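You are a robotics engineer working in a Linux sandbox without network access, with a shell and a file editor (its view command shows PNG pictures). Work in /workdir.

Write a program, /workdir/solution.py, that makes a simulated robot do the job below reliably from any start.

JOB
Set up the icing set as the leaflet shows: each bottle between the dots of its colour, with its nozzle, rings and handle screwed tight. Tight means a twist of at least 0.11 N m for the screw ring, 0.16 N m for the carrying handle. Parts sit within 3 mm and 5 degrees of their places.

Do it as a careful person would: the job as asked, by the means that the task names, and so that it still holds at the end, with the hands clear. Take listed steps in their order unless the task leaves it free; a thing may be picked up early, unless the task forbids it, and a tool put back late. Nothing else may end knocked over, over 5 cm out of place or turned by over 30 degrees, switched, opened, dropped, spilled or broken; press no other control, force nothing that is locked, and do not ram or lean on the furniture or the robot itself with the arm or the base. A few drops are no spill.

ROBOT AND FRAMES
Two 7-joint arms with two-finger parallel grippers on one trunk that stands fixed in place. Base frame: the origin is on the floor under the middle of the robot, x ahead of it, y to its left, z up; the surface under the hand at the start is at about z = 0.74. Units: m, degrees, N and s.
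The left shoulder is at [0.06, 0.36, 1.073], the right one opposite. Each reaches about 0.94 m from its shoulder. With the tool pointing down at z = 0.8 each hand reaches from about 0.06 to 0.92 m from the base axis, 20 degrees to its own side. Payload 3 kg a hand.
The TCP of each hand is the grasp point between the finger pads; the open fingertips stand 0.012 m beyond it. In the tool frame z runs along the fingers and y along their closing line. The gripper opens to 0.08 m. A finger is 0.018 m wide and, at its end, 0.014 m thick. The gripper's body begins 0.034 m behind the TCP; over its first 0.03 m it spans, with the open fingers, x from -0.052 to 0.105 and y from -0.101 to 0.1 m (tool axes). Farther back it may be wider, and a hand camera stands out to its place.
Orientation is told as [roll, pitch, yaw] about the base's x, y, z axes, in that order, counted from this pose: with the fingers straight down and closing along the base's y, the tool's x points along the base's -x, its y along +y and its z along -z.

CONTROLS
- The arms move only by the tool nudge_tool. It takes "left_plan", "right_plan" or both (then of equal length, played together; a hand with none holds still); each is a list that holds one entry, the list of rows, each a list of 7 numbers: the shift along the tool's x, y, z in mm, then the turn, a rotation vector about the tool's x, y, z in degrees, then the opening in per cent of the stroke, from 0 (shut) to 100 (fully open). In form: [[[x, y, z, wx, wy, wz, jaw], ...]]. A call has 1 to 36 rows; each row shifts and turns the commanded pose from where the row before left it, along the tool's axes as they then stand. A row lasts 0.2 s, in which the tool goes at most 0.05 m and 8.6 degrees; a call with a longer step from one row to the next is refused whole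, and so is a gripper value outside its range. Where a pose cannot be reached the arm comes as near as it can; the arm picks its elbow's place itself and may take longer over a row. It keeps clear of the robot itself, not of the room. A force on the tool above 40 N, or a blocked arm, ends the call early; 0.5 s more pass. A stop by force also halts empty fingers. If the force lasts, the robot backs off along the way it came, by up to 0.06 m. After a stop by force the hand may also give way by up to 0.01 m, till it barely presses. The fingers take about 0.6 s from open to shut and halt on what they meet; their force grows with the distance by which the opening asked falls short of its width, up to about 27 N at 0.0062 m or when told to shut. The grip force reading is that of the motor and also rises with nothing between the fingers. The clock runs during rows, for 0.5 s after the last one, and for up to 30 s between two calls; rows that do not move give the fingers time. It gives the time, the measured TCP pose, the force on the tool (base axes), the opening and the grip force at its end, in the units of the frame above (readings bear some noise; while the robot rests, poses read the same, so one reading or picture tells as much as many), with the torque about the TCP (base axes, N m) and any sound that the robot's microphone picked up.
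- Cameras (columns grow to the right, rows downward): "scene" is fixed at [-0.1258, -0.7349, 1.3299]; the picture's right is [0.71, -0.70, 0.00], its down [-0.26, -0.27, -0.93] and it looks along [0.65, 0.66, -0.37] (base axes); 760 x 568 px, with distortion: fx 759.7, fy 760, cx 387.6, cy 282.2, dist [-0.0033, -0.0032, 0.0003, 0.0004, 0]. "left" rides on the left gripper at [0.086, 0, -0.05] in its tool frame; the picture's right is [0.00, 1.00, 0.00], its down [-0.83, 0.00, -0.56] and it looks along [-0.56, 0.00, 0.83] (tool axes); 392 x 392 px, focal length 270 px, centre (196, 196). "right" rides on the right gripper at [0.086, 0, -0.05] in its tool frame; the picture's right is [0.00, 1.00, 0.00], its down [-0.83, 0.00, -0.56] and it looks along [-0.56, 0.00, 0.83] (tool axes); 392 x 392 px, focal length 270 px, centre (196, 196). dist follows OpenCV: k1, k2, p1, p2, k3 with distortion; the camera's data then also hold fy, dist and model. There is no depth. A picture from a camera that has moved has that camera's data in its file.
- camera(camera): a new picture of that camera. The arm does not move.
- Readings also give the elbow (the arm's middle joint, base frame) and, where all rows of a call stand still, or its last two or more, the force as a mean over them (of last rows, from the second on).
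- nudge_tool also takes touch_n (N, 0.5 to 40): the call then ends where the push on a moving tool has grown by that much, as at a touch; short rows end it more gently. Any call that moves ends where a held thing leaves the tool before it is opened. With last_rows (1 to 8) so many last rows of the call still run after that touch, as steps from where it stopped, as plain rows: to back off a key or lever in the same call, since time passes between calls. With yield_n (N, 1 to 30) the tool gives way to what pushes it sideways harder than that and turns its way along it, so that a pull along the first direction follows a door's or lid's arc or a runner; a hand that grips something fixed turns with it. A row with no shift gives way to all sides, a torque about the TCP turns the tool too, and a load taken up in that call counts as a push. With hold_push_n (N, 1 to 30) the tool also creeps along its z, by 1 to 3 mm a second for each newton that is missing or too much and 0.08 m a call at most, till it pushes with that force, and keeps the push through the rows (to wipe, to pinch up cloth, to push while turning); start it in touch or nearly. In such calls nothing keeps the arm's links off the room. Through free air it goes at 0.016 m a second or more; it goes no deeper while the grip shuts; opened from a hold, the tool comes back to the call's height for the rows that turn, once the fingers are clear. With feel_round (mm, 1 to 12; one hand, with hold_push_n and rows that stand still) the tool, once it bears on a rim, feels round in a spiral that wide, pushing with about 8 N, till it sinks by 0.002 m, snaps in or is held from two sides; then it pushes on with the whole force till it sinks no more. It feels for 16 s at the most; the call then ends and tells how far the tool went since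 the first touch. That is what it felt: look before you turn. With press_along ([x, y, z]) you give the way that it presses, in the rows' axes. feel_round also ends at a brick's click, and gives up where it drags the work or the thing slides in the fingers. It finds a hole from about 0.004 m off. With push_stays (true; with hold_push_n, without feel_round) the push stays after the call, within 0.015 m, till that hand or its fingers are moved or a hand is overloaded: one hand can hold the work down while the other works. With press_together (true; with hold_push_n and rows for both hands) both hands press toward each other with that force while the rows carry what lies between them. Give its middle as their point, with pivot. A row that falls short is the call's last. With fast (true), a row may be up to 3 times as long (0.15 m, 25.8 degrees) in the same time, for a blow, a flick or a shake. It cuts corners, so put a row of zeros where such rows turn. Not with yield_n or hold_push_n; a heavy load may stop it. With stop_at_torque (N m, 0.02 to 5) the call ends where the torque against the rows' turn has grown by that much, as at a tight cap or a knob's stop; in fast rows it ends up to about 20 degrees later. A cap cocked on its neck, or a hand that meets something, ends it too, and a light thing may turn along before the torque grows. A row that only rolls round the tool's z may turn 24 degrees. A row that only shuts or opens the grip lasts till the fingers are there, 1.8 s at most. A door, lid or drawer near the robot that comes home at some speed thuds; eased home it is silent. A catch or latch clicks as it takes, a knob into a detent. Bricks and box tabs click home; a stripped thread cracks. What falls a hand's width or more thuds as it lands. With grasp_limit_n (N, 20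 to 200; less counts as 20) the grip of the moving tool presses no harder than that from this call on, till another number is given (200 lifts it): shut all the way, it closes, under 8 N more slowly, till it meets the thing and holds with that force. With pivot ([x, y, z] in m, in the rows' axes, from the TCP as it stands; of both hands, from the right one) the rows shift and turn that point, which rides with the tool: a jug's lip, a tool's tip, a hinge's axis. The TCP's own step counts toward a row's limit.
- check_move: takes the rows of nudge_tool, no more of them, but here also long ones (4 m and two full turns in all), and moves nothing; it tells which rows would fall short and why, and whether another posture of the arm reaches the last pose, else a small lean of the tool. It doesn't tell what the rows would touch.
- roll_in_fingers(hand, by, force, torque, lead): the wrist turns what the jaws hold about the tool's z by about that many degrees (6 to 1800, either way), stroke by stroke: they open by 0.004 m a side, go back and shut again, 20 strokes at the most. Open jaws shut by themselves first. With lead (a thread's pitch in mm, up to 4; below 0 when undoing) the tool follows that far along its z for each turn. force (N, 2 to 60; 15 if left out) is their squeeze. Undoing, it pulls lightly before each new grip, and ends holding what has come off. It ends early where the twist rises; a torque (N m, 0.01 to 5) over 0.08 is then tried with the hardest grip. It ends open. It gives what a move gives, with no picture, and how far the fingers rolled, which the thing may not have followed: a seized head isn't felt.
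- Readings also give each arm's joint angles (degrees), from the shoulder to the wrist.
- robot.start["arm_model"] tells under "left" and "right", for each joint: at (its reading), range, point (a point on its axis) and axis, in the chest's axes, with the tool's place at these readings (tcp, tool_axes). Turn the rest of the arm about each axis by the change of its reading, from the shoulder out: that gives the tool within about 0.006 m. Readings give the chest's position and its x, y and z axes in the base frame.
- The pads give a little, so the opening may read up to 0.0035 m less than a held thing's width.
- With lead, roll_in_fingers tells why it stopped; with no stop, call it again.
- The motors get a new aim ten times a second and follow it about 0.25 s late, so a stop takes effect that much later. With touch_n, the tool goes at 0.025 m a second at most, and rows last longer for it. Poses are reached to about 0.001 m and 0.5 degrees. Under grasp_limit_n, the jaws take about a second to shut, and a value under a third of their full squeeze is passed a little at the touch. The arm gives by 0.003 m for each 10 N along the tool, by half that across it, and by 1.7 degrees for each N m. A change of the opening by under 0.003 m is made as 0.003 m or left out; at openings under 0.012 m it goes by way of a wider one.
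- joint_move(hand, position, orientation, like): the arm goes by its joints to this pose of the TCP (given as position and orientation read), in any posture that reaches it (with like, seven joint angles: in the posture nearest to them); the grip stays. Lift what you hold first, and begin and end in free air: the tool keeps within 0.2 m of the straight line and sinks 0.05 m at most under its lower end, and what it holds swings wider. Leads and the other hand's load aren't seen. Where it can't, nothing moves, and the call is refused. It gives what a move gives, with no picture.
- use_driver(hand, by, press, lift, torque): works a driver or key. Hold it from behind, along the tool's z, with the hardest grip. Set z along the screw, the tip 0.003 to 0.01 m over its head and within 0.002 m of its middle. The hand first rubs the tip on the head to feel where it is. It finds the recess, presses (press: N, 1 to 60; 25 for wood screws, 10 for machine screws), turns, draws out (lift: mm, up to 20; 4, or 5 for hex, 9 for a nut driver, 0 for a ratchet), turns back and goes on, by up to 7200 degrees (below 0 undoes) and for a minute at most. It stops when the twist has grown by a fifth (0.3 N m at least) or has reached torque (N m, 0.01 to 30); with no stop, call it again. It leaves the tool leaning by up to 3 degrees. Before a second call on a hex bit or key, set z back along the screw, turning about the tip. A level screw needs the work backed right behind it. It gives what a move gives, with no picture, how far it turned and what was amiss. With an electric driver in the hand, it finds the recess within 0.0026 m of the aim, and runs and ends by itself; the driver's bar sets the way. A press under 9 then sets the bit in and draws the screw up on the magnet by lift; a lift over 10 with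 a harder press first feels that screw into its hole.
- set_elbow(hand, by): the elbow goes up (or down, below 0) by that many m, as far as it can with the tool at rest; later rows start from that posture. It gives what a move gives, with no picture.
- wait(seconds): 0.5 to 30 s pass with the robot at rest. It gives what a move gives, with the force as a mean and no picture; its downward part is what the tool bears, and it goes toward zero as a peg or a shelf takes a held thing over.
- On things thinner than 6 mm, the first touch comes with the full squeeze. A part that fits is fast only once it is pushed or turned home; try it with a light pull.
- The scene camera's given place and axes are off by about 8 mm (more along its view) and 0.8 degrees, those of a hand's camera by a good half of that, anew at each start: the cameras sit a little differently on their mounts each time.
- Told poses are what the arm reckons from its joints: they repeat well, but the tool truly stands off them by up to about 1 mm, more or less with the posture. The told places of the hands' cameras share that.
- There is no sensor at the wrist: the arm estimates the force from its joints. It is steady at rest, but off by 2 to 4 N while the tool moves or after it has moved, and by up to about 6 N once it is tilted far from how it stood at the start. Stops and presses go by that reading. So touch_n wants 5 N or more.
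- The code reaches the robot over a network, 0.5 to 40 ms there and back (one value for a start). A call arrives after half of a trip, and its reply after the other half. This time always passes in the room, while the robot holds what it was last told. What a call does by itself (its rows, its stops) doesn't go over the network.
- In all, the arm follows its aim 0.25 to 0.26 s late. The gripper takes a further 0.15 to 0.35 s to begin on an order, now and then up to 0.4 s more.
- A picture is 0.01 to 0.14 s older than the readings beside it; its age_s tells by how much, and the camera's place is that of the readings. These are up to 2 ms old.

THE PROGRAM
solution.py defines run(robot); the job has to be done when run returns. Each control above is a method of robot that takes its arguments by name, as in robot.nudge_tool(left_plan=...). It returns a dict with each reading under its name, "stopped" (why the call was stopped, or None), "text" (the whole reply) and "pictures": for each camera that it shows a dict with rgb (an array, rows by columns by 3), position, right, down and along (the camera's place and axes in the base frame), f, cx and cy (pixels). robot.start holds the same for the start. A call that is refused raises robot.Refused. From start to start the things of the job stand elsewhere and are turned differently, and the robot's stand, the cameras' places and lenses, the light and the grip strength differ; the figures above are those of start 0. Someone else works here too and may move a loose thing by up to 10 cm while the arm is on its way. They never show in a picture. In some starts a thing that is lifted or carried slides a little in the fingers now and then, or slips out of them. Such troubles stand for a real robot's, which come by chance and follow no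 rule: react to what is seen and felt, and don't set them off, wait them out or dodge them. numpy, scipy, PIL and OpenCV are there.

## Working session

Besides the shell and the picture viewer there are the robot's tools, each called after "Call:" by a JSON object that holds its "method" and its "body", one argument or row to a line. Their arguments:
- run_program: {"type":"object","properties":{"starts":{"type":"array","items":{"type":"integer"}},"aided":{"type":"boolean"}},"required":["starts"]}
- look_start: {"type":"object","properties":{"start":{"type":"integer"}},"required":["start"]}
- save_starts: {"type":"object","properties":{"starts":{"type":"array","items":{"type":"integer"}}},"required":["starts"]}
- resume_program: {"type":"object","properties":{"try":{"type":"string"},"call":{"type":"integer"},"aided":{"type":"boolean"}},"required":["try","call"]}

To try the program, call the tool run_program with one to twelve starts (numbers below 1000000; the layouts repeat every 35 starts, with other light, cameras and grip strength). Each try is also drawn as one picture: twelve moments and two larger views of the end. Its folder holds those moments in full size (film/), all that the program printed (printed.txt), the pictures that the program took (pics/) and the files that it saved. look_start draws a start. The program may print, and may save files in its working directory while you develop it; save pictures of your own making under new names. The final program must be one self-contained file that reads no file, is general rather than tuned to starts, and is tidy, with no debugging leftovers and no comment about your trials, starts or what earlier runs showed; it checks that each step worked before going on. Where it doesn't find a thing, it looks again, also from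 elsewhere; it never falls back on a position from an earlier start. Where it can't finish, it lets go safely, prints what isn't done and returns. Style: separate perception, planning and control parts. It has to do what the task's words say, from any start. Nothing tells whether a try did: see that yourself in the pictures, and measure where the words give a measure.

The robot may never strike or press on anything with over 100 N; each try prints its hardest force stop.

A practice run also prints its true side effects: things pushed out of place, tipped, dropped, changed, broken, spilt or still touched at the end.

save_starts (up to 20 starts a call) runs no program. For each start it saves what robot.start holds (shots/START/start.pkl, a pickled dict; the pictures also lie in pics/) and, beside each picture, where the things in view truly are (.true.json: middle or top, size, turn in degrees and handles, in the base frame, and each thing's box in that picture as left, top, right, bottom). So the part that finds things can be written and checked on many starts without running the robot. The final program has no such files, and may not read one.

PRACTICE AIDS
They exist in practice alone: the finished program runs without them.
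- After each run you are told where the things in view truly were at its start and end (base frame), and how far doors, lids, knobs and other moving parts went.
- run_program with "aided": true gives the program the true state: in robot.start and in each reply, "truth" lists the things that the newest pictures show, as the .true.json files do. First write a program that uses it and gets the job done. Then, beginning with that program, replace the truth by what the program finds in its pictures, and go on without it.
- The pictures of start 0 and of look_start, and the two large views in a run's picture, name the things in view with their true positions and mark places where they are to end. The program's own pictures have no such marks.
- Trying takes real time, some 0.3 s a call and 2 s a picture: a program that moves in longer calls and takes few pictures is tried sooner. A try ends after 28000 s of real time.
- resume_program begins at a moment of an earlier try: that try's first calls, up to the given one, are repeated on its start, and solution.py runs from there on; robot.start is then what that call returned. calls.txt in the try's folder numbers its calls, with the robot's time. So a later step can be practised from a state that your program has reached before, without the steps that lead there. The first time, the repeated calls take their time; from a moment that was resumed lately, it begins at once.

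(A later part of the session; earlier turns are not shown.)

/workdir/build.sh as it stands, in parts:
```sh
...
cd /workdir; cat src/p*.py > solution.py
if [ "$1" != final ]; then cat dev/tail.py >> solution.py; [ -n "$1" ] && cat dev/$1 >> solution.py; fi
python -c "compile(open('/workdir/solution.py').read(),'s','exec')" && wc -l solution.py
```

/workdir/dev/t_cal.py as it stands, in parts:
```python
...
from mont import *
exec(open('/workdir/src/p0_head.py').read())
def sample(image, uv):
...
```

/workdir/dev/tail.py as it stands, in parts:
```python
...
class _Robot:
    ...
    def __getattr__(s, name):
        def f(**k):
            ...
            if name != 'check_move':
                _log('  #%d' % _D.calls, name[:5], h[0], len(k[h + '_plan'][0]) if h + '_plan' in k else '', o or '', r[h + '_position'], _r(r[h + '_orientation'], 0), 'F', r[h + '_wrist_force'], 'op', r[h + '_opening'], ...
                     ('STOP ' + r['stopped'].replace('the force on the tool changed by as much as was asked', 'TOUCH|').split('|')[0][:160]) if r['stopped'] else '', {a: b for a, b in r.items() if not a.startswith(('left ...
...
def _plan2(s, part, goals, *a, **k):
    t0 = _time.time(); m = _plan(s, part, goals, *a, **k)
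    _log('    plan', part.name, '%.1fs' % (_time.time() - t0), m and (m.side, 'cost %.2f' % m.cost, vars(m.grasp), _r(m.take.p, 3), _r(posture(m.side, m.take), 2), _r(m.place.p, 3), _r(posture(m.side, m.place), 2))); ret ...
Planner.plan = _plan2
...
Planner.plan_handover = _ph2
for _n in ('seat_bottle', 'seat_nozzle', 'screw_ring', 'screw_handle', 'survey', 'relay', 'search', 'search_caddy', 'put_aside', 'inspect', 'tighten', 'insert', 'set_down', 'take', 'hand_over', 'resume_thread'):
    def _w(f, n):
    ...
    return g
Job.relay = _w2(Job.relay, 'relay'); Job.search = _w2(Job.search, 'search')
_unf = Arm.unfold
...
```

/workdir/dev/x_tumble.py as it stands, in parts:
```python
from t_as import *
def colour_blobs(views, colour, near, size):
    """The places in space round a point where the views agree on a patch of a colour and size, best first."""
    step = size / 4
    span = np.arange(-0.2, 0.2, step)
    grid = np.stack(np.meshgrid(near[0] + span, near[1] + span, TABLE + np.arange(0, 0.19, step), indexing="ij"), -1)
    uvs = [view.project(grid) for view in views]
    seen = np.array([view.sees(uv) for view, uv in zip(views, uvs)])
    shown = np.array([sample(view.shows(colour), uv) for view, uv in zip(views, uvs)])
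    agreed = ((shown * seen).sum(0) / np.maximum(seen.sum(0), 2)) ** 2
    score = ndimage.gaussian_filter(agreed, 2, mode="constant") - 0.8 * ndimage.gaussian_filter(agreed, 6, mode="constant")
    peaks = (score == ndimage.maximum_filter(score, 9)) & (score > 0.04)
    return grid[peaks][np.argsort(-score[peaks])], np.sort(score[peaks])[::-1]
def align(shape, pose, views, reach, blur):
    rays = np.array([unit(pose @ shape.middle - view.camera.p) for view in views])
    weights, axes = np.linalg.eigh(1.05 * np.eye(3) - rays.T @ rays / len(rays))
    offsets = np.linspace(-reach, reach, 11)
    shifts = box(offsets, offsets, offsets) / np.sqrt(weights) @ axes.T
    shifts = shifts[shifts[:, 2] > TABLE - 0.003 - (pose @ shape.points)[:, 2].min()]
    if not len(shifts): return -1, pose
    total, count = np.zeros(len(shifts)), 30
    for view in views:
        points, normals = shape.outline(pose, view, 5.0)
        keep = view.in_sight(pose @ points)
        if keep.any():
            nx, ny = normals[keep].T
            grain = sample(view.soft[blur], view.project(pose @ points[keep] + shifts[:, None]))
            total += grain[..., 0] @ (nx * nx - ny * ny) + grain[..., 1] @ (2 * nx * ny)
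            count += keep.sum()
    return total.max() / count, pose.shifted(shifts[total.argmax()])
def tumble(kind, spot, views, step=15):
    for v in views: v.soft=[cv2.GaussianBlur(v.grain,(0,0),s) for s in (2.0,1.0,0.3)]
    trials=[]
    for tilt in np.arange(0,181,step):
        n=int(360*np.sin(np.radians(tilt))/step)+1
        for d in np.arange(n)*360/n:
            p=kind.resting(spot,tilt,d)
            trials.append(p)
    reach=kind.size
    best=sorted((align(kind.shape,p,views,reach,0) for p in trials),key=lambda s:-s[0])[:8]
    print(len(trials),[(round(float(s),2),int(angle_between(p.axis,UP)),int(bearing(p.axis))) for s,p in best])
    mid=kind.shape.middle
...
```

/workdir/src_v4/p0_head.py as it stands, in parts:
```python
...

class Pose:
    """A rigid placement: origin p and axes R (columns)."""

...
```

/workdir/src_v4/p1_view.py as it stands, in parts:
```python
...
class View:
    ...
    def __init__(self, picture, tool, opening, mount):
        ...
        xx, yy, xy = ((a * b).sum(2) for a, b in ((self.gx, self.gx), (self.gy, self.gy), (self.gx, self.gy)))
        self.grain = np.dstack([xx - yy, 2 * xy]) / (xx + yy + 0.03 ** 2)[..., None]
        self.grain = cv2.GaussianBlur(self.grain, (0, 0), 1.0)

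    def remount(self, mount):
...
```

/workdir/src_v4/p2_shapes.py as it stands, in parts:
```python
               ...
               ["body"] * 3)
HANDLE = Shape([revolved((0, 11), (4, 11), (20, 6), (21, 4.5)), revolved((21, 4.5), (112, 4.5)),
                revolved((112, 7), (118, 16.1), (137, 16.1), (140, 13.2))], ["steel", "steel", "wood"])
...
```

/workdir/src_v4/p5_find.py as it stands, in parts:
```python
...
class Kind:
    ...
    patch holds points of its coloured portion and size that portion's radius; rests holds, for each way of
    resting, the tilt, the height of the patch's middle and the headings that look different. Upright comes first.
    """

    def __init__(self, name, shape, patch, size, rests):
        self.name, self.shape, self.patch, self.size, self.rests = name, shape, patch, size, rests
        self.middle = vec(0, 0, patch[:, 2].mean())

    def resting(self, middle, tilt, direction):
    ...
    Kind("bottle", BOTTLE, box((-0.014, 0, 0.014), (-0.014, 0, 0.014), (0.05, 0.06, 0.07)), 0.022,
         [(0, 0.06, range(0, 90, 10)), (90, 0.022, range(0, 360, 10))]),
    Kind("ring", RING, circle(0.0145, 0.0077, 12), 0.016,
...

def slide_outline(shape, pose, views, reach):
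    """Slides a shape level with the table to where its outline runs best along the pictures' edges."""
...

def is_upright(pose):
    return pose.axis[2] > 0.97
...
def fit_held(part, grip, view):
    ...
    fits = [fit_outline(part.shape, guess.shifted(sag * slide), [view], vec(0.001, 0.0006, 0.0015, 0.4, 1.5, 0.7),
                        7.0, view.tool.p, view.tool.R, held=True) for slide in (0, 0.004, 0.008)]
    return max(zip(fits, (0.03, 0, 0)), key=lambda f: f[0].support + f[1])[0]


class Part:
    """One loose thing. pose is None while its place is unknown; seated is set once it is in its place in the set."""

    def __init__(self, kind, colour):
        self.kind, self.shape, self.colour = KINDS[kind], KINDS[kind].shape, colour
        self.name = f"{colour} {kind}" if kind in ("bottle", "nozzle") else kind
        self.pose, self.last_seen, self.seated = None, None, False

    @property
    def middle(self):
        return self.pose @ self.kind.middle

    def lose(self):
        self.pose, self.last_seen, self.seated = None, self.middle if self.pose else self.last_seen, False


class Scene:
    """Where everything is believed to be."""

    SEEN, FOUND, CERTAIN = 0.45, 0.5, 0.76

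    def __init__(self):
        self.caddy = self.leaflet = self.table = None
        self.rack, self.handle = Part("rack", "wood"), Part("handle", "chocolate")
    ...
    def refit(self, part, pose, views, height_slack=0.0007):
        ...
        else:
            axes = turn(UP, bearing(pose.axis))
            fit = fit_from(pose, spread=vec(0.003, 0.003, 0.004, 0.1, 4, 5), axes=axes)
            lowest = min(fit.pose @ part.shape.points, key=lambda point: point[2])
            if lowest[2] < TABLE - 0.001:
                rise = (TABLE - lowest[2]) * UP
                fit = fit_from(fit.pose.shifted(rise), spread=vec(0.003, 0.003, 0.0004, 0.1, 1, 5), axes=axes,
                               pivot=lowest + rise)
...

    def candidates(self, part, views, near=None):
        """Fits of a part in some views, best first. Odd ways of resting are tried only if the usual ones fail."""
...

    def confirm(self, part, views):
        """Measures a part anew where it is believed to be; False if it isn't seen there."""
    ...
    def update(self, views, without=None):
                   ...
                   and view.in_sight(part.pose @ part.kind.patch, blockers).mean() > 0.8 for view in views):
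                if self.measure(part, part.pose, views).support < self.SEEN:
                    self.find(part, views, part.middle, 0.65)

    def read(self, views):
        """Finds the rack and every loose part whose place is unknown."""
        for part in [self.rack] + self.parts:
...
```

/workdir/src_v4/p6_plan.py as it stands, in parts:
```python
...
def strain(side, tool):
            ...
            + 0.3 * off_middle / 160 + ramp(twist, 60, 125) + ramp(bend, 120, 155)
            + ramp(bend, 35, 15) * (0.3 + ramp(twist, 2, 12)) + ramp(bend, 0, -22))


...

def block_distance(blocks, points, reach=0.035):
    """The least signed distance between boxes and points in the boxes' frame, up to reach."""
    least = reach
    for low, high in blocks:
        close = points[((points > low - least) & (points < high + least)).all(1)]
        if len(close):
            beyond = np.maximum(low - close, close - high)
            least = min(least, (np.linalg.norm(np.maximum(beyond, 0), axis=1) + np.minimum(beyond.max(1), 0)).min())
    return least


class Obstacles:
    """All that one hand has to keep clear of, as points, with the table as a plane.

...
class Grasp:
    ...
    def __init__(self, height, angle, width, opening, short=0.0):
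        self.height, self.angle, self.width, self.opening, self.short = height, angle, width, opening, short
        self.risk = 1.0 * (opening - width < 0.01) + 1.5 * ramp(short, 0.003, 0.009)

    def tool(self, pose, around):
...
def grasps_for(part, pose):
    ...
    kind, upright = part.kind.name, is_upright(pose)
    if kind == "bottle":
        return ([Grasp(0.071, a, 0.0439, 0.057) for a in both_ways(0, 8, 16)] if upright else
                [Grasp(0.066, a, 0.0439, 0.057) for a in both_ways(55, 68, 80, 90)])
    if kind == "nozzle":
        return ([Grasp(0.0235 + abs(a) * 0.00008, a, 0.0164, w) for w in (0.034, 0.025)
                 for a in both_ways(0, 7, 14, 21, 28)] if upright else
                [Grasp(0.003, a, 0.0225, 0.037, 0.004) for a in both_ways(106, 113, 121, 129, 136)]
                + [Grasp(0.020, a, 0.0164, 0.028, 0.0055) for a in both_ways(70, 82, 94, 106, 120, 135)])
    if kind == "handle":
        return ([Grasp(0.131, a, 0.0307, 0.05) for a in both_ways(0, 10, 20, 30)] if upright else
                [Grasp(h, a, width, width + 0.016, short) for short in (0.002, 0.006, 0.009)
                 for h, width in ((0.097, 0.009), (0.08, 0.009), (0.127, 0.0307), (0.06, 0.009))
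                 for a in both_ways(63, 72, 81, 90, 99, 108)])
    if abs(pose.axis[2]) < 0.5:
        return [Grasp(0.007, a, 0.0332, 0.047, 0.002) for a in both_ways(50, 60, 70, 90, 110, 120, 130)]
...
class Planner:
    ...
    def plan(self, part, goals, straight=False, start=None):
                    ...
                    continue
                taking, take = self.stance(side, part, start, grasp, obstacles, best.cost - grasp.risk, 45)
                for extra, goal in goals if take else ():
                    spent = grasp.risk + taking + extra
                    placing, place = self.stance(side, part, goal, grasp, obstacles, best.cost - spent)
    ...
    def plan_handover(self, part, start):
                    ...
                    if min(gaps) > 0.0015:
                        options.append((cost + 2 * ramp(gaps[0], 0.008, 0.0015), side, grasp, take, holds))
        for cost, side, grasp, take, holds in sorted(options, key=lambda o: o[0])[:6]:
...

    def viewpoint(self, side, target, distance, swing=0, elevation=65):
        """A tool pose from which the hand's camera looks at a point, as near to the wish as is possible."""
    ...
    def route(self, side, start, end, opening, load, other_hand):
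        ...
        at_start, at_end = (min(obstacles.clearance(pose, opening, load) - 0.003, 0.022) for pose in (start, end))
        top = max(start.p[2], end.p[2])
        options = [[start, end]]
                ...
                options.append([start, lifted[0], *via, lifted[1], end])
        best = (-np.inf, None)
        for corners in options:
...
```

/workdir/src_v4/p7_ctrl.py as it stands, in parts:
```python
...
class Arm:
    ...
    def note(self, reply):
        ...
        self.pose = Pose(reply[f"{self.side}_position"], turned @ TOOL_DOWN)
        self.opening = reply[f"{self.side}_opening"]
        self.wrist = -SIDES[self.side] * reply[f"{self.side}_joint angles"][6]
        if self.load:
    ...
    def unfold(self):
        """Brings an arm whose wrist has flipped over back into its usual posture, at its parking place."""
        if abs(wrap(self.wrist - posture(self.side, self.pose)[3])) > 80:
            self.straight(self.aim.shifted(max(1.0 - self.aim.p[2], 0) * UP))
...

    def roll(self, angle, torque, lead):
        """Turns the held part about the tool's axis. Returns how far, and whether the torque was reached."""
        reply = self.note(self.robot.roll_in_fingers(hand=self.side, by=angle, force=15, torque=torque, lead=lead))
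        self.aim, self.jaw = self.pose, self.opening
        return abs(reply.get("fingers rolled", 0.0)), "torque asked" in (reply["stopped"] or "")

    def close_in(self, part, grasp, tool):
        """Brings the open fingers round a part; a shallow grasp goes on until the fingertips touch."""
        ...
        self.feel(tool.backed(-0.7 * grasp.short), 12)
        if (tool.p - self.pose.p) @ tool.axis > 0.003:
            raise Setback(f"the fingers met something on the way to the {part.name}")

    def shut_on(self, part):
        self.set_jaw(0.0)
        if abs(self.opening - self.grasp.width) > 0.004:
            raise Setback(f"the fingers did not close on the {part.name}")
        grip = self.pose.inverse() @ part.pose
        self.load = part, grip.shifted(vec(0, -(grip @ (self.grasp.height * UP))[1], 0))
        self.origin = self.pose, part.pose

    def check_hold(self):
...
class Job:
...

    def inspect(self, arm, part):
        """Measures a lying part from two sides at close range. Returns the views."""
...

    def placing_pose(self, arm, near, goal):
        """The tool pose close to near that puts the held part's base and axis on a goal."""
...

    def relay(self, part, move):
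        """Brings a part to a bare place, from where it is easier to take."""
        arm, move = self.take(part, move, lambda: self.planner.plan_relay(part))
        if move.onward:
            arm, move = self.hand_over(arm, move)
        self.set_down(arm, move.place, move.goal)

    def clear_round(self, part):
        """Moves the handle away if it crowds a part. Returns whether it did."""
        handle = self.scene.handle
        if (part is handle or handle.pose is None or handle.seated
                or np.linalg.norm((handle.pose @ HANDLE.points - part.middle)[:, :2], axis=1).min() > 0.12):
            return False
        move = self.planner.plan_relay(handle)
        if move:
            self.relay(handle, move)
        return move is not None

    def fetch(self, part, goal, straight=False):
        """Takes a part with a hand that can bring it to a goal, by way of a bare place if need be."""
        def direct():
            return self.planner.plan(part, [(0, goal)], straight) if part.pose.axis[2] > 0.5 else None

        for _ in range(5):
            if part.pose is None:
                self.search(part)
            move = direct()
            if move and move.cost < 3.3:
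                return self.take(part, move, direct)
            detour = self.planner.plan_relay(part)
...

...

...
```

```bash
cd /workdir/dev; python - <<'E'
from ed import *
# shapes
sub('src/p2_shapes.py','''HANDLE = Shape([revolved((0, 11), (4, 11), (20, 6), (21, 4.5)), revolved((21, 4.5), (112, 4.5)),''','''HANDLE = Shape([revolved((0, 12), (3, 12), (20, 7), (21, 5)), revolved((21, 5), (112, 5)),''')
# geometry
between('src/p6_plan.py','def block_distance(','class Obstacles','')
sub('src/p0_head.py','''class Pose:
''','''def block_distance(blocks, points, reach=0.035):
    """The least signed distance between boxes (low corner, high corner) and points, up to reach."""
    least = reach
    for low, high in blocks:
        close = points[((points > low - least) & (points < high + least)).all(1)]
        if len(close):
            beyond = np.maximum(low - close, close - high)
            least = min(least, (np.linalg.norm(np.maximum(beyond, 0), axis=1) + np.minimum(beyond.max(1), 0)).min())
    return least


class Pose:
''')
# view: grain at two scales
sub('src/p1_view.py','''        self.grain = np.dstack([xx - yy, 2 * xy]) / (xx + yy + 0.03 ** 2)[..., None]
        self.grain = cv2.GaussianBlur(self.grain, (0, 0), 1.0)
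''','''        grain = np.dstack([xx - yy, 2 * xy]) / (xx + yy + 0.03 ** 2)[..., None]
        self.grains = [cv2.GaussianBlur(grain, (0, 0), blur) for blur in (1.0, 1.4, 2.2)]
''')
between('src/p5_find.py','def slide_outline(','def is_upright','''def colour_blobs(views, colour, near, size):
    """The places in the space round a point where the views agree on a patch of a colour and size, best first."""
    step = size / 4
    span = np.arange(-0.2, 0.2, step)
    grid = np.stack(np.meshgrid(near[0] + span, near[1] + span, TABLE + np.arange(0, 0.19, step)), -1)
    uvs = [view.project(grid) for view in views]
    seen = np.array([view.sees(uv) for view, uv in zip(views, uvs)])
    shown = np.array([sample(view.shows(colour), uv) for view, uv in zip(views, uvs)])
    agreed = ((shown * seen).sum(0) / np.maximum(seen.sum(0), 2)) ** 2
    inner, outer = (ndimage.gaussian_filter(agreed, blur, mode="constant") for blur in (2, 6))
    score = inner - 0.8 * outer
    peaks = (score == ndimage.maximum_filter(score, 9)) & (score > 0.04)
    return grid[peaks][np.argsort(-score[peaks])]


def best_shift(shape, pose, views, shifts, coarseness=0):
    """Of some shifts, the one at which a shape's outline runs best along the pictures' edges, as (score, pose)."""
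    total, count = np.zeros(len(shifts)), 30
    for view in views:
        points, normals = shape.outline(pose, view, 3.0 + coarseness)
        keep = view.in_sight(pose @ points)
        if keep.any():
            nx, ny = normals[keep].T
            grain = sample(view.grains[coarseness], view.project(pose @ points[keep] + shifts[:, None]))
            total += grain[..., 0] @ (nx * nx - ny * ny) + grain[..., 1] @ (2 * nx * ny)
            count += keep.sum()
    return total.max() / count, pose.shifted(shifts[total.argmax()])


def slide_outline(shape, pose, views, reach):
    """Slides a shape level with the table to where it suits the pictures best."""
    step = max(1.2 * min(view.pixel_size(pose.p) for view in views), reach / 12)
    offsets = np.arange(-(reach // step), reach // step + 1) * step
    return best_shift(shape, pose, views, box(offsets, offsets, (0,)))


def float_outline(shape, pose, views, reach, coarseness):
    """Shifts a shape above the table to where it suits the pictures best, and farthest along their lines of sight."""
    rays = np.array([unit(pose @ shape.middle - view.camera.p) for view in views])
    firmness, axes = np.linalg.eigh(1.05 * np.eye(3) - rays.T @ rays / len(rays))
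    offsets = np.linspace(-reach, reach, 11)
    shifts = box(offsets, offsets, offsets) / np.sqrt(firmness) @ axes.T
    shifts = shifts[shifts[:, 2] > TABLE - 0.003 - (pose @ shape.points)[:, 2].min()]
    return best_shift(shape, pose, views, shifts, coarseness) if len(shifts) else (-1.0, pose)


def tumble(kind, spot, views):
    """The few poses, of any attitude, in which a part with its coloured patch near a spot suits the pictures best."""
    def ranked(poses, reach, coarseness, count):
        floated = [float_outline(kind.shape, pose, views, reach, coarseness) for pose in poses]
        return [pose for _, pose in sorted(floated, key=lambda f: -f[0])[:count]]

    def nudged(pose, step):
        for angles in box((-step, 0, step), (-step, 0, step), (-2 * step, 0, 2 * step)[::1 if kind.spins[1:] else 3]):
            R = Rotation.from_rotvec(angles, degrees=True).as_matrix()
            yield pose @ Pose(kind.middle - R @ kind.middle, R)

    poses = [kind.resting(spot, tilt, direction) @ Pose(0 * UP, turn(UP, spin))
             for tilt in range(0, 181, 15) for spin in kind.spins
             for direction in np.linspace(0, 360, int(24 * np.sin(np.radians(tilt))) + 1, endpoint=False)]
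    poses = ranked(poses, kind.size, 2, 8)
    poses += ranked([pose @ Pose(2 * kind.shape.middle, turn((0, 1, 0), 180)) for pose in poses[:4]], kind.size, 2, 4)
    for step, reach, coarseness, count in ((7.5, kind.size / 2.5, 1, 6), (3.7, kind.size / 6, 0, 4)):
        poses = ranked([ranked(nudged(pose, step), reach, coarseness, 1)[0] for pose in poses], reach, coarseness, count)
    return poses


''')
sub('src/p5_find.py','''        for angles in box((-step, 0, step), (-step, 0, step), (-2 * step, 0, 2 * step)[::1 if kind.spins[1:] else 3]):
''','''        for angles in box((-step, 0, step), (-step, 0, step), (-2 * step, 0, 2 * step) if kind.spins[1:] else (0,)):
''')
sub('src/p5_find.py','''    resting, the tilt, the height of the patch's middle and the headings that look different. Upright comes first.
    """

    def __init__(self, name, shape, patch, size, rests):
        self.name, self.shape, self.patch, self.size, self.rests = name, shape, patch, size, rests
''','''    resting, the tilt, the height of the patch's middle and the headings that look different. Upright comes first.
    spins holds the turns about its own axis that look different.
    """

    def __init__(self, name, shape, patch, size, rests, spins=(0,)):
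        self.name, self.shape, self.patch, self.size, self.rests, self.spins = name, shape, patch, size, rests, spins
''')
sub('src/p5_find.py','(90, 0.022, range(0, 360, 10))]),','(90, 0.022, range(0, 360, 10))], (0, 30, 60)),')
sub('src/p5_find.py','''held=True) for slide in (0, 0.004, 0.008)]
    return max(zip(fits, (0.03, 0, 0)),''','''held=True) for slide in (0, 0.004, 0.008, -0.004)]
    return max(zip(fits, (0.03, 0, 0, -0.03)),''')
between('src/p5_find.py','class Part:','class Scene:','''class Part:
    """One loose thing.

    pose is None while its place is unknown; seated is set once it is in its place in the set; close_views holds
    the pictures in which a fallen part was measured; misses counts the grasps that failed on it.
    """

    def __init__(self, kind, colour):
        self.kind, self.shape, self.colour = KINDS[kind], KINDS[kind].shape, colour
        self.name = f"{colour} {kind}" if kind in ("bottle", "nozzle") else kind
        self.pose, self.last_seen, self.seated = None, None, False
        self.close_views, self.misses = [], Counter()

    @property
    def middle(self):
        return self.pose @ self.kind.middle

    def lose(self):
        self.last_seen = self.middle if self.pose else self.last_seen
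        self.pose, self.seated, self.close_views = None, False, []


''')
sub('src/p5_find.py','SEEN, FOUND, CERTAIN = 0.45, 0.5, 0.76','SEEN, FOUND, CERTAIN, BEYOND_DOUBT = 0.45, 0.5, 0.76, 0.88')
sub('src/p5_find.py','''            axes = turn(UP, bearing(pose.axis))
            fit = fit_from(pose, spread=vec(0.003, 0.003, 0.004, 0.1, 4, 5), axes=axes)
''','''            axes, roll = turn(UP, bearing(pose.axis)), 0.1 if abs(pose.axis[2]) < 0.1 else 4
            fit = fit_from(pose, spread=vec(0.003, 0.003, 0.004, roll, 4, 5), axes=axes)
''')
sub('src/p5_find.py','spread=vec(0.003, 0.003, 0.0004, 0.1, 1, 5), axes=axes,','spread=vec(0.003, 0.003, 0.0004, roll, 1, 5), axes=axes,')
between('src/p5_find.py','    def candidates(','    def confirm(self','''    def is_possible(self, part, pose, views, near):
        """Whether a part at a pose would be on the table, near where it is sought, and in sight."""
        point, blockers = pose @ part.kind.middle, self.solids(part)
        return (self.on_table(point, -0.05 * (point[2] > TABLE + 0.025) * (near is not None))
                and (near is None or np.linalg.norm((point - near)[:2]) < 0.2)
                and any(view.in_sight(pose @ part.kind.patch, blockers).mean() > 0.4 for view in views))

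    def is_borne(self, part, pose):
        """Whether a part at a pose touches the table or another thing."""
        things = np.vstack([other @ shape.skin for shape, other in self.solids(part)])
        return ((pose @ part.shape.points)[:, 2].min() < TABLE + 0.005
                or block_distance(part.shape.boxes, pose.inverse() @ things) < 0.006)

    def rated(self, part, poses, views, near, bonus=0.0):
        """Fits of a part that start from some poses; their support takes in how well the colour matches."""
        fits = [self.refit(part, pose, views) for pose in poses]
        for fit in fits:
            fit.support = (fit.support + bonus) * ramp(self.colour_share(part, fit.pose, views), 0.03, 0.3)
        return [fit for fit in fits if self.is_possible(part, fit.pose, views, near)]

    def slid(self, part, trials, views, reach):
        """The best few poses when each trial, a list of poses at one place, is slid to suit the pictures."""
        slid = []
        for poses in trials:
            seeing = best_views(part.shape, poses[0], views, self.solids(part))
            if seeing:
                slid.append(max((slide_outline(part.shape, pose, seeing, reach) for pose in poses), key=lambda s: s[0]))
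        return [pose for _, pose in sorted(slid, key=lambda s: -s[0])[:6]]

    def tumbled(self, part, views, near):
        """Poses of any attitude that a part may have near a point."""
        kind, poses = part.kind, []
        spots = (Pose(spot - kind.middle) for spot in colour_blobs(views, part.colour, near, kind.size))
        for spot in itertools.islice((s for s in spots if self.is_possible(part, s, views, near)), 2):
            poses += tumble(kind, spot @ kind.middle, best_views(part.shape, spot, views, self.solids(part)) or views)
        return poses

    def candidates(self, part, views, near=None):
        """Fits of a part in some views, best first. Odd ways of resting are tried only if the usual ones fail."""
        def settled():
            return max([fit.support for fit in fits], default=0) > (self.BEYOND_DOUBT if fallen else self.CERTAIN)

        kind, fallen = part.kind, near is not None and len(views) > 1 and part is not self.rack
        known = [[pose] for pose in self.sockets(part) + [part.pose] if pose and self.is_possible(part, pose, views, near)]
        fits = self.rated(part, self.slid(part, known, views, 0.004), views, near, 0.0 if fallen else 0.05)
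        for floor in (0.0,) if part is self.rack else (0.0, RACK_HEIGHT, CADDY_HEIGHT):
            if settled():
                break
            for rest in kind.rests:
                trials = (g for g in self.guesses(part, views, floor, rest) if self.is_possible(part, g[0], views, near))
                reach = min(0.6 * kind.size + 0.002, 0.02)
                fits += self.rated(part, self.slid(part, itertools.islice(trials, 4), views, reach), views, near)
                if kind.name != "ring" and settled():
                    break
        if fallen and not settled():
            fits += [fit for fit in self.rated(part, self.tumbled(part, views, near), views, near, -0.04)
                     if self.is_borne(part, fit.pose)]
        return sorted(fits, key=lambda fit: -fit.support)

    def find(self, part, views, near=None, least=FOUND):
        """Searches some views for a part and notes its pose if it is there."""
        fits = self.candidates(part, views, near) if views else []
        if fits and fits[0].support > least:
            part.pose = fits[0].pose
            return True
        return False

''')
sub('src/p5_find.py','''                if self.measure(part, part.pose, views).support < self.SEEN:
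                    self.find(part, views, part.middle, 0.65)
''','''                if self.measure(part, part.pose, views).support < self.SEEN:
                    part.close_views = []
                    if not self.find(part, views, part.middle, 0.65) and len(views) > 1 and part is not self.rack:
                        part.lose()
''')

# planning
sub('src/p6_plan.py','''            + ramp(bend, 35, 15) * (0.3 + ramp(twist, 2, 12)) + ramp(bend, 0, -22))''','''            + ramp(bend, 35, 15) * (0.3 + ramp(twist, 2, 12)) + ramp(bend, 0, -22)
            + 2 * ramp(tool.backed(0.2).p[0], 0.25, 0.15) * ramp(SIDES[side] * tool.backed(0.2).p[1], 0.1, -0.1))''')
sub('src/p6_plan.py','''        self.risk = 1.0 * (opening - width < 0.01) + 1.5 * ramp(short, 0.003, 0.009)
''','''        self.key = height, angle, opening, short

    def risk(self, part):
        return (self.opening - self.width < 0.01) + 1.5 * ramp(self.short, 0.003, 0.009) + part.misses[self.key]
''')
between('src/p6_plan.py','''    if kind == "bottle":
        return ([Grasp(0.071''','''    if abs(pose.axis[2]) < 0.5:''','''    if kind == "bottle":
        return ([Grasp(0.071, a, 0.0439, 0.057) for a in both_ways(0, 8, 16, 28, 40)]
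                + [Grasp(0.066, a, 0.0439, 0.057) for a in both_ways(55, 68, 80, 90) if not upright])
    if kind == "nozzle":
        return ([Grasp(0.0235 + abs(a) * 0.00008, a, 0.0164, w) for w in (0.034, 0.025)
                 for a in both_ways(0, 7, 14, 21, 28)] if pose.axis[2] > 0.5 else
                [Grasp(0.003, a, 0.0225, 0.037, 0.004) for a in both_ways(106, 113, 121, 129, 136, 150, 165, 180)]
                + [Grasp(0.020, a, 0.0164, 0.028, 0.0055) for a in both_ways(55, 70, 82, 94, 106, 120, 135)])
    if kind == "handle":
        return ([Grasp(0.131, a, 0.0307, 0.05) for a in both_ways(0, 10, 20, 30, 45)]
                + [Grasp(h, a, width, width + 0.016, short) for short in (0.002, 0.006, 0.009)
                   for h, width in ((0.097, 0.009), (0.08, 0.009), (0.127, 0.0307), (0.06, 0.009))
                   for a in both_ways(63, 72, 81, 90, 99, 108) if not upright])
''')
sub('src/p6_plan.py','best.cost - grasp.risk, 45)','best.cost - grasp.risk(part), 45)')
sub('src/p6_plan.py','spent = grasp.risk + taking + extra','spent = grasp.risk(part) + taking + extra')
sub('src/p6_plan.py','''options.append((cost + 2 * ramp(gaps[0], 0.008, 0.0015), side, grasp, take, holds))''','''options.append((cost + part.misses[grasp.key] + 2 * ramp(gaps[0], 0.008, 0.0015),
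                                        side, grasp, take, holds))''')
sub('src/p6_plan.py','''    def viewpoint(self''','''    def way_out(self, part):
        """The level shift that brings a part farthest into the open without running it into anything."""
        things = np.vstack([pose @ shape.skin for shape, pose in self.scene.solids(part)])
        things = things[things[:, 2] > (part.pose @ part.shape.points)[:, 2].min() + 0.004]

        def worth(shift):
            gaps = np.array([block_distance(part.shape.boxes, part.pose.shifted(share * shift).inverse() @ things, 0.06)
                             for share in (0, 0.25, 0.5, 0.75, 1)])
            end = part.middle + shift
            return (gaps[-1] + 4 * min(gaps.min() - min(gaps[0], 0.004), 0) + 0.01 * abs(unit(shift) @ part.pose.axis)
                    - 0.4 * np.linalg.norm(end[:2] - (0.55, 0.05)) - (not self.scene.on_table(end, 0.01)))

        return max((0.06 * heading(direction) for direction in range(0, 360, 15)), key=worth)

    def plan_drag(self, part):
        """A stroke in which the shut fingertips press on a part that can't be grasped and draw it into the open."""
        skin, shift = part.pose @ part.shape.skin, self.way_out(part)
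        top = vec(*part.middle[:2], skin[np.linalg.norm((skin - part.middle)[:, :2], axis=1) < 0.006, 2].max())
        options = []
        for side, lean, toward, yaw in itertools.product(SIDES, (0, 12, 24, 36), range(0, 360, 45), range(0, 360, 30)):
            if lean or not toward:
                tool = Pose(top, turn(heading(toward), lean) @ turn(UP, yaw) @ TOOL_DOWN).backed(0.011)
                stances = tool, tool.shifted(shift), tool.backed(self.HOVER)
                options.append((0.03 * lean + max(strain(side, pose) for pose in stances), side, tool))
        obstacles = {side: Obstacles(self.scene, side, part) for side in SIDES}
        for cost, side, tool in sorted(options, key=lambda o: o[0]):
            if cost < np.inf and all(obstacles[side].clearance(tool.shifted(share * shift), 0, retreat=self.HOVER) > 0.004
                                     for share in (0, 0.5, 1)):
                return Move(cost, side, None, tool, tool.shifted(shift), part.pose.shifted(shift))
        return None

    def close_viewpoints(self, side, part):
        """Two tool poses from which the hand's camera sees a part closely, unhidden and from different sides."""
        skin, centre, options = part.pose @ part.shape.skin[::7], part.pose @ part.shape.middle, []
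        for swing, elevation in itertools.product(range(-100, 81, 30), (55, 72)):
            tool = self.viewpoint(side, centre, 0.17 + part.shape.radius, swing, elevation)
            if tool:
                eye = tool @ CAMERA_PLACE
                hidden = np.any([shape.hides(pose.inverse() @ eye, pose.inverse() @ skin)
                                 for shape, pose in self.scene.solids(part)], 0).mean()
                options.append((3 * hidden + 3 * np.linalg.norm(eye - centre) + abs(swing) / 500, eye - centre, tool))
        pairs = [(a[0] + b[0] + ramp(angle_between(a[1], b[1]), 50, 10), [a[2], b[2]])
                 for a, b in itertools.combinations(options, 2)]
        return min(pairs, key=lambda pair: pair[0], default=(0, []))[1]

    def viewpoint(self''')
between('src/p6_plan.py','        top = max(start.p[2], end.p[2])','        best = (-np.inf, None)','''        low, top = sorted((start.p[2], end.p[2]))
        options = [[start, end]]
        for pull in (0, 0.12):
            for z in np.arange(top if pull else low + 0.02, max(top, 1.06) + 0.021, 0.02):
                lifted = [Pose(vec(*pose.p[:2], max(z, pose.p[2])), pose.R) for pose in (start, end)]
                via = [pose.shifted(vec(-pull, 0, 0)) for pose in lifted] if pull else []
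                options.append([start, lifted[0], *via, lifted[1], end])
''')

# control
sub('src/p7_ctrl.py','''        self.opening = reply[f"{self.side}_opening"]
''','''        self.opening, self.elbow = reply[f"{self.side}_opening"], vec(*reply[f"{self.side}_elbow"])
''')
sub('src/p7_ctrl.py','''        """Brings an arm whose wrist has flipped over back into its usual posture, at its parking place."""
''','''        """Brings an arm back into its usual posture: the elbow up, and the wrist not flipped over."""
        sideways = unit(np.cross(UP, self.pose.backed(0.2).p - shoulder(self.side)))
        if abs((self.elbow - shoulder(self.side)) @ sideways) > 0.11:
            self.note(self.robot.set_elbow(hand=self.side, by=0.15))
''')
between('src/p7_ctrl.py','    def roll(self','    def close_in','''    def roll(self, angle, torque, lead):
        """Turns the held part about the tool's axis. Returns how far, and why it was stopped."""
        reply = self.note(self.robot.roll_in_fingers(hand=self.side, by=angle, force=15, torque=torque, lead=lead))
        self.aim, self.jaw = self.pose, self.opening
        return abs(reply.get("fingers rolled", 0.0)), reply["stopped"] or ""

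''')
sub('src/p7_ctrl.py','''        self.origin = self.pose, part.pose
''','''        self.origin, part.close_views = (self.pose, part.pose), []
''')
between('src/p7_ctrl.py','    def inspect(self','    def placing_pose','''    def inspect(self, part):
        """Measures a part from two sides at close range, and gives it up for lost if it isn't there."""
        arm, views = self.nearest_arm(part.middle), []
        arm.jaw = STROKE
        for tool in self.planner.close_viewpoints(arm.side, part):
            self.travel(arm, tool)
            views.append(arm.look())
        if self.scene.find(part, views, part.middle):
            part.close_views, part.last_seen = views, None
        else:
            part.lose()

    def locate(self, part):
        """Makes sure of a part's pose: searches for it if it is lost, and inspects it if it has strayed or fallen."""
        for _ in range(3):
            if part.pose is None:
                self.search(part)
            if not part.close_views and (part.last_seen is not None or not is_upright(part.pose)):
                self.inspect(part)
            if part.pose:
                return
        raise Setback(f"the {part.name} could not be made out")

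    def approach(self, part, move):
        """Brings open fingers round a part. Returns the arm, or None if the part lies otherwise than was planned for."""
        scene, arm = self.scene, self.arms[move.side]
        arm.jaw = max(move.grasp.opening, 0.05)
        self.travel(arm, move.take.backed(Planner.HOVER))
        view, before = arm.look(), part.pose
        scene.update([view], part)
        if not (scene.confirm(part, [view]) and (not part.close_views or scene.confirm(part, part.close_views + [view]))):
            part.close_views = []
            if not scene.find(part, [view], part.middle, Scene.CERTAIN):
                part.lose()
            return None
        take = (part.pose @ before.inverse() @ move.take if part.kind.name == "bottle" or not is_upright(before)
                else move.take.shifted(part.pose.p - before.p))
        room = Obstacles(scene, arm.side, part).clearance(take, move.grasp.opening, retreat=Planner.HOVER)
        if take.gap(move.take)[0] > 0.006 or room < 0.0015 or strain(arm.side, take) == np.inf:
            return None
        part.misses[move.grasp.key] += 1
        arm.close_in(part, move.grasp, take)
        return arm

    def take(self, part, move):
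        """Grasps a part and lifts it. Returns the arm, or None if the part lies otherwise than was planned for."""
        arm = self.approach(part, move)
        if arm:
            arm.shut_on(part)
            part.misses.clear()
            arm.straight(arm.aim.shifted(0.03 * UP))
        return arm

''')
sub('src/p7_ctrl.py','''        if (tool.p - self.pose.p) @ tool.axis > 0.003:
''','''        if (tool.p - self.pose.p) @ tool.axis > 0.003:
            part.lose()
''')
sub('src/p7_ctrl.py','''        if abs(self.opening - self.grasp.width) > 0.004:
''','''        if abs(self.opening - self.grasp.width) > 0.004:
            part.lose()
''')
between('src/p7_ctrl.py','    def relay(self','    def sits_at','''    def relay(self, part, move):
        """Brings a part to a bare place, from where it is easier to take."""
        arm = self.take(part, move)
        if arm and move.onward:
            arm, move = self.hand_over(arm, move)
        if arm:
            self.set_down(arm, move.place, move.goal)

    def drag(self, part):
        """Draws a part that can't be grasped where it is into the open, under the shut fingertips."""
        move = self.planner.plan_drag(part)
        if move is None:
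            part.lose()
            raise Setback(f"no way was found to take the {part.name}")
        arm = self.arms[move.side]
        arm.jaw = 0.0
        self.travel(arm, move.take.backed(Planner.HOVER))
        arm.straight(move.take.backed(0.015))
        arm.feel(move.take.shifted(-0.006 * UP), 5)
        arm.feel(arm.aim.shifted(move.place.p - move.take.p), 15)
        arm.straight(arm.aim.backed(Planner.HOVER))
        part.lose()

    def clear_round(self, part):
        """Sets about moving the handle away if it crowds a part. Returns whether it did."""
        handle = self.scene.handle
        if (part is handle or handle.pose is None or handle.seated
                or np.linalg.norm((handle.pose @ HANDLE.points - part.middle)[:, :2], axis=1).min() > 0.12):
            return False
        self.locate(handle)
        move = self.planner.plan_relay(handle)
        if move:
            self.relay(handle, move)
        return move is not None

    def fetch(self, part, goal, straight=False):
        """Takes a part with a hand that can bring it to a goal, by way of a bare place if need be."""
        for _ in range(9):
            self.locate(part)
            move = self.planner.plan(part, [(0, goal)], straight) if part.pose.axis[2] > 0.5 else None
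            detour = None
            if move is None or move.cost > 3.3:
                detour = self.planner.plan_relay(part)
                if (detour is None or detour.cost > 3) and self.clear_round(part):
                    continue
            if move and (detour is None or detour.cost + 1.5 > move.cost):
                arm = self.take(part, move)
                if arm:
                    return arm, move
            elif detour:
                self.relay(part, detour)
            elif is_upright(part.pose) and part.kind.name != "ring":
                raise Setback(f"no way was found to take the {part.name}")
            else:
                self.drag(part)
        raise Setback(f"the {part.name} could not be brought within reach")

    def lower_onto(self, arm, place, goal, depth):
        """Lowers the held part onto a goal and gropes for the way in if it lands on a rim. Returns whether it is in."""
        part = arm.load[0]
        offsets = np.vstack([0 * UP, circle(0.0012, 0, 6), circle(0.0023, 0, 9)])
        for offset in offsets if part is self.scene.handle else offsets[:1]:
            arm.straight(place.shifted(offset + (depth + 0.005) * UP))
            arm.feel(place.shifted(offset - 0.005 * UP), 6)
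            if part.pose.p[2] - goal.p[2] > 0.0027 and part is not self.scene.handle:
                arm.feel_round(4)
            if part.pose.p[2] - goal.p[2] < 0.003:
                return True
        return False

    def insert(self, arm, move, locate, depth, gap):
        """Puts the held part onto the goal that locate measures in a view; it goes in by depth."""
        self.travel(arm, self.placing_pose(arm, move.place, move.goal).shifted((depth + gap) * UP))
        for _ in range(3):
            goal = locate(self.measure_grip(arm))
            place = self.placing_pose(arm, move.place, goal)
            if self.lower_onto(arm, place, goal, depth):
                return goal
            arm.straight(place.shifted((depth + gap) * UP))
        raise Setback(f"the {arm.load[0].name} would not go in")

''')
sub('src/p7_ctrl.py','''        arm, move = self.fetch(part, goal)
        goal = self.insert(arm, move, locate, depth, gap)
        arm.withdraw()
        if not self.sits_at(arm, part, goal, 0.004):
            part.lose()
            raise Setback(f"the {part.name} was not seen in its place")
        part.seated = True
''','''        self.locate(part)
        if part.pose.gap(goal)[0] > 0.003 or not is_upright(part.pose):
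            arm, move = self.fetch(part, goal)
            goal = self.insert(arm, move, locate, depth, gap)
            arm.withdraw()
            if not self.sits_at(arm, part, goal, 0.004):
                part.lose()
                raise Setback(f"the {part.name} was not seen in its place")
        part.seated = True
''')
between('src/p7_ctrl.py','    def resume_thread','        run_down =','''    def resume_thread(self, part):
        """Brings open fingers round a part that is on its thread already."""
        move = self.planner.plan(part, [(0, part.pose)], straight=True)
        arm = move and self.approach(part, move)
        if not arm:
            raise Setback(f"the {part.name} could not be taken up again")
        return arm

    def tighten(self, arm, part, seat):
        """Turns a part until it stops twice at the torque; undoes it if that comes too early or not at all."""
        thread, stops = self.THREADS[part.kind.name], 0
        while stops < 2 and self.turned[part] < 1.6 * thread.travel:
            turned, stopped = arm.roll(120 if stops else 720, thread.torque, thread.lead)
            if "hold nothing" in stopped:
                part.lose()
                raise Setback(f"the {part.name} left its thread")
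            self.turned[part] += max(turned, 20)
            stops = stops + 1 if "torque asked" in stopped else 0
''')
sub('src/p7_ctrl.py','''        for arm in self.arms.values():
            if arm.load:
                arm.check_hold()
''','''        for arm in self.arms.values():
            if arm.load:
                arm.check_hold()
                self.caddy_in_doubt |= arm.load is None and np.linalg.norm((arm.pose.p - self.scene.caddy.p)[:2]) < 0.2
''')
between('src/p7_ctrl.py','''        if self.caddy_in_doubt:
            self.search_caddy()''','    def let_go','''        for _ in range(2):
            for part in self.scene.parts:
                if part.pose is None and part.last_seen is not None:
                    self.search(part)
            if self.caddy_in_doubt:
                self.search_caddy()

''')
E
cat > x_drop.py <<'E'


# ---- practice build: lets parts fall on purpose and skips the screwing ----
_rng = np.random.default_rng()
_D.dropped = Counter(); _D.armed = None
_take0 = Job.take
def _take(s, part, move):
    arm = _take0(s, part, move)
    if arm and _D.dropped[part] == 0:
        _D.dropped[part] += 1
        if _rng.random() < DROP.get(part.kind.name, 0): _D.armed = _rng.uniform(0.0, 0.14)
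    return arm
Job.take = _take
DROP = dict(bottle=.6, nozzle=.8, ring=.7, handle=.9)
_run0 = Arm.run
def _runx(s, legs):
    if _D.armed is None or not s.load: return _run0(s, legs)
    d, _D.armed = _D.armed, None
    poses = [p for leg in legs for p in leg.rows(0.028, 6.5)]
    cum = np.cumsum([a.gap(b)[0] for a, b in zip([s.aim] + poses, poses)]); k = min(int((cum < d).sum()), len(poses) - 1)
    poses = poses[:k + 3]; steps = [a.inverse() @ b for a, b in zip([s.aim] + poses, poses)]
    rows = [[float(x) for x in [*(1000 * q.p), *Rotation.from_matrix(q.R).as_rotvec(degrees=True)]] + [0.0 if i < k else float(100 * (s.opening + 0.012) / STROKE)] for i, q in enumerate(steps)]
    part = s.load[0]; s.note(s.robot.nudge_tool(**{f"{s.side}_plan": [rows]})); s.aim = s.pose
    _log('DROP', part.name, 'after %.3f' % d, 'at', _r(poses[k].p, 3)); s.jaw = s.opening
    s.nudge([[0] * 6] * 6)
    raise Setback(f"dropped {part.name}")
Arm.run = _runx
def _tighten(s, arm, part, seat):
    arm.withdraw(); part.seated = True; s.tight.add(part)
Job.tighten = _tighten
_sweep0 = Job.sweep
Job.sweep = lambda s, arm, x=0.62: [] if s.overview else _sweep0(s, arm, x)
def _perform(s):
    sc = s.scene; out = []
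    steps = ([(sc.bottles[c].name, partial(s.seat_bottle, c), lambda c=c: sc.bottles[c].seated, lambda: True) for c in COLOURS]
             + [(sc.nozzles[c].name, partial(s.seat_nozzle, c), lambda c=c: sc.nozzles[c].seated, lambda c=c: sc.bottles[c].seated) for c in COLOURS]
             + [('ring ' + c, partial(s.screw_ring, c), lambda c=c: s.ring_on.get(c) in s.tight, lambda c=c: sc.bottles[c].seated and sc.nozzles[c].seated) for c in COLOURS]
             + [('handle', s.screw_handle, lambda: sc.handle in s.tight, lambda: True)])
    for name, act, done, can in steps:
        t0 = _D.t
        for k in range(5):
            any(s.attempt(s.prepare) for _ in range(2))
            if done() or not can() or k == 4 or _D.t - t0 > 330: break
            s.attempt(act)
        _log('STEP', name, 'ok' if done() else 'FAILED' if can() else 'skipped', 'tries', k, '%.0fs' % (_D.t - t0))
        if not done(): out.append(name)
    s.attempt(s.finish); return out
Job.perform = _perform
def print(*a):
    _log('PRINT', *a)
    if not a[0].startswith('Setback'): _bi.print('%.0f' % _D.t, *a)
E
python - <<'E'
from ed import *
sub('dev/tail.py',"'hand_over', 'resume_thread'):","'hand_over', 'resume_thread', 'drag'):")
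sub('dev/tail.py',"Job.search = _w2(Job.search, 'search')","Job.search = _w2(Job.search, 'search'); Job.drag = _w2(Job.drag, 'drag'); Job.inspect = _w2(Job.inspect, 'inspect')")
sub('dev/tail.py',"'cost %.2f' % m.cost, vars(m.grasp),","'cost %.2f' % m.cost, _r(m.grasp.key, 4),",0)
sub('dev/tail.py',"'j' + ','.join('%.0f' % x for x in r[h + '_joint angles']),","'j' + ','.join('%.0f' % x for x in r[h + '_joint angles']), 'E%s' % _r(r[h + '_elbow'], 2) if name == 'set_elbow' else '',")
E
cat > t_new.py <<'E'
from t_as import *
for run,st,dump,ns,idx,key in ((16,11,3,[15,16],0,'pink'),(16,11,4,[21,22],0,'pink'),(16,11,7,[44,45],1,'green'),(16,33,2,[43,44],3,'handle'),(16,8,1,[25,26],8,'blue')):
    S=scene_dump(run,st,dump); part=S.parts[idx]; part.pose=None; views=[V(run,st,n) for n in ns]; t=tr(views[-1],key)[0]; t0=time.time()
    F=S.candidates(part,views,np.array(t['centre'])+.03)
    print(part.name,t['tilt'],[(round(float(f.support),2),((f.pose@part.shape.middle-t['centre'])*1e3).round(1).tolist(),int(angle_between(f.pose.axis,UP))) for f in F[:3]],'%.1fs'%(time.time()-t0))
    part.pose=F[0].pose; Pl=Planner(S); d=lambda m:m and (m.side,round(m.cost,1),m.grasp and m.grasp.key,(m.place.p-m.take.p).round(3).tolist())
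    t0=time.time(); print('   ',d(Pl.plan(part,[(0,{0:S.pocket('pink'),1:S.pocket('green'),3:S.on_stud(0),8:S.on_stud(.05)}[idx])],idx==3)),d(Pl.plan_relay(part)),'%.1fs'%(time.time()-t0)); t0=time.time()
    print('   ',d(Pl.plan_drag(part)),'%.1fs'%(time.time()-t0),end=' '); t0=time.time()
    print([( (T@CAMERA_PLACE)-part.middle).round(2).tolist() for T in Pl.close_viewpoints('left' if idx<8 else 'right',part)],'%.1fs'%(time.time()-t0))
E
python t_new.py; cd ..; ./build.sh x_drop.py
```

```text
pink bottle 40 [(0.81, [-0.4, 2.3, 0.3], 39), (0.54, [-1.1, 2.5, -5.8], 123), (0.53, [-12.8, 1.8, -9.9], 130)] 22.1s
    ('left', np.float64(5.7), (0.066, -55, 0.057, 0.0), [-0.232, -0.076, 0.012]) ('left', np.float64(5.5), (0.066, 80, 0.057, 0.0), [-0.381, -0.283, 0.002]) 0.7s
    ('left', np.float64(0.1), None, [-0.058, -0.016, 0.0]) 3.0s [[-0.1, 0.09, 0.18], [-0.1, -0.1, 0.18]] 0.2s
pink bottle 40 [(0.85, [0.3, 2.1, -0.5], 40), (0.67, [1.5, 2.2, -0.2], 50), (0.49, [-14.4, 1.3, -6.0], 139)] 45.4s
    ('left', np.float64(5.9), (0.066, -55, 0.057, 0.0), [-0.232, -0.077, 0.013]) ('left', np.float64(5.8), (0.066, 80, 0.057, 0.0), [-0.382, -0.283, 0.003]) 0.7s
    ('left', np.float64(0.1), None, [-0.042, -0.042, 0.0]) 3.2s [[-0.1, 0.09, 0.18], [-0.1, -0.1, 0.18]] 0.1s
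green bottle 90 [(0.82, [-0.9, 1.0, 0.1], 89), (0.77, [-0.7, 0.9, -0.1], 89), (0.77, [-0.7, 0.9, -0.1], 89)] 62.6s
    None ('left', np.float64(1.5), (0.066, -90, 0.057, 0.0), [-0.325, -0.483, -0.0]) 0.5s
    ('left', np.float64(0.0), None, [0.0, -0.06, 0.0]) 1.3s [[-0.06, 0.11, 0.19], [-0.13, -0.05, 0.19]] 0.1s
handle 23 [(0.66, [-1.8, 3.0, -2.6], 18), (0.61, [-4.0, 2.0, -2.8], 18), (0.58, [-7.3, 7.6, -5.2], 12)] 33.8s
    ('right', np.float64(0.6), (0.131, 0, 0.05, 0.0), [0.035, -0.034, 0.003]) ('right', np.float64(1.0), (0.131, 0, 0.05, 0.0), [-0.155, -0.166, -0.033]) 3.9s
    ('right', np.float64(0.0), None, [0.0, -0.06, 0.0]) 3.1s [[-0.1, 0.07, 0.14], [-0.07, -0.12, 0.14]] 0.1s
blue nozzle 0 [(0.94, [-0.1, -2.0, 0.1], 0), (0.74, [2.1, -1.7, -6.4], 0), (0.23, [-0.0, -10.5, -7.0], 0)] 0.6s
    ('right', np.float64(1.2), (0.02462, 14, 0.034, 0.0), [-0.207, 0.183, 0.072]) ('right', np.float64(1.2), (0.02406, -7, 0.034, 0.0), [-0.39, 0.314, -0.014]) 2.9s
    ('right', np.float64(0.4), None, [-0.052, 0.03, 0.0]) 1.6s [[-0.09, -0.06, 0.16], [-0.06, 0.09, 0.16]] 0.1s
2221 solution.py
```

```bash
cd /workdir/dev; python - <<'E'
from ed import *
between('src/p5_find.py','    def tumbled(','    def find(self','''    def tumbled(self, part, views, near):
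        """Yields, for each patch of a part's colour near a point, the poses of any attitude that it may have there."""
        for spot in colour_blobs(views, part.colour, near, part.kind.size):
            pose = Pose(spot - part.kind.middle)
            if self.is_possible(part, pose, views, near):
                yield tumble(part.kind, spot, best_views(part.shape, pose, views, self.solids(part)) or views)

    def candidates(self, part, views, near=None):
        """Fits of a part in some views, best first. Odd ways of resting are tried only if the usual ones fail."""
        def best():
            return max([fit.support for fit in fits], default=0)

        kind, fallen = part.kind, near is not None and len(views) > 1 and part is not self.rack
        enough = self.BEYOND_DOUBT if fallen else self.CERTAIN
        known = [[pose] for pose in self.sockets(part) + [part.pose] if pose and self.is_possible(part, pose, views, near)]
        fits = self.rated(part, self.slid(part, known, views, 0.004), views, near, 0.0 if fallen else 0.05)
        for floor in (0.0,) if part is self.rack else (0.0, RACK_HEIGHT, CADDY_HEIGHT):
            for rest in kind.rests if best() < enough else ():
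                trials = (g for g in self.guesses(part, views, floor, rest) if self.is_possible(part, g[0], views, near))
                reach = min(0.6 * kind.size + 0.002, 0.02)
                fits += self.rated(part, self.slid(part, itertools.islice(trials, 4), views, reach), views, near)
                if kind.name != "ring" and best() > enough:
                    break
        patches = self.tumbled(part, views, near)
        for _ in range(2 * fallen):
            if best() < self.CERTAIN:
                fits += [fit for fit in self.rated(part, next(patches, []), views, near, -0.04)
                         if self.is_borne(part, fit.pose)]
        return sorted(fits, key=lambda fit: -fit.support)

''')
E
cat > t_prof2.py <<'E'
from t_as import *
import cProfile,pstats
run,st,dump,ns,idx,key=(16,11,3,[15,16],0,'pink')
S=scene_dump(run,st,dump); part=S.parts[idx]; part.pose=None; views=[V(run,st,n) for n in ns]; t=tr(views[-1],key)[0]
cProfile.run("S.candidates(part,views,np.array(t['centre'])+.03)",'/tmp/p'); pstats.Stats('/tmp/p').sort_stats('tottime').print_stats(10)
E
python t_prof2.py | tail -18 | cut -c1-150; python -c "import cv2; print(cv2.getNumThreads())"; nproc
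```

```text
         1198550 function calls (1198343 primitive calls) in 21.425 seconds

   Ordered by: internal time
   List reduced from 257 to 10 due to restriction <10>

   ncalls  tottime  percall  cumtime  percall filename:lineno(function)
    28014    6.710    0.000    6.710    0.000 /workdir/src/p1_view.py:95(project)
     1147    3.175    0.003   17.870    0.016 /workdir/src/p5_find.py:96(best_shift)
     4878    1.821    0.000    1.821    0.000 {remap}
     2351    1.433    0.001    5.812    0.002 /workdir/src/p2_shapes.py:57(outline)
    55878    0.753    0.000    0.753    0.000 {built-in method numpy.array}
     1165    0.722    0.001    1.333    0.001 /workdir/src/p0_head.py:84(box)
    37631    0.522    0.000    0.568    0.000 /workdir/src/p0_head.py:105(__matmul__)
    28436    0.416    0.000    0.416    0.000 {method 'reduce' of 'numpy.ufunc' objects}
    60724    0.404    0.000    0.404    0.000 {built-in method numpy.asarray}


2
2
```

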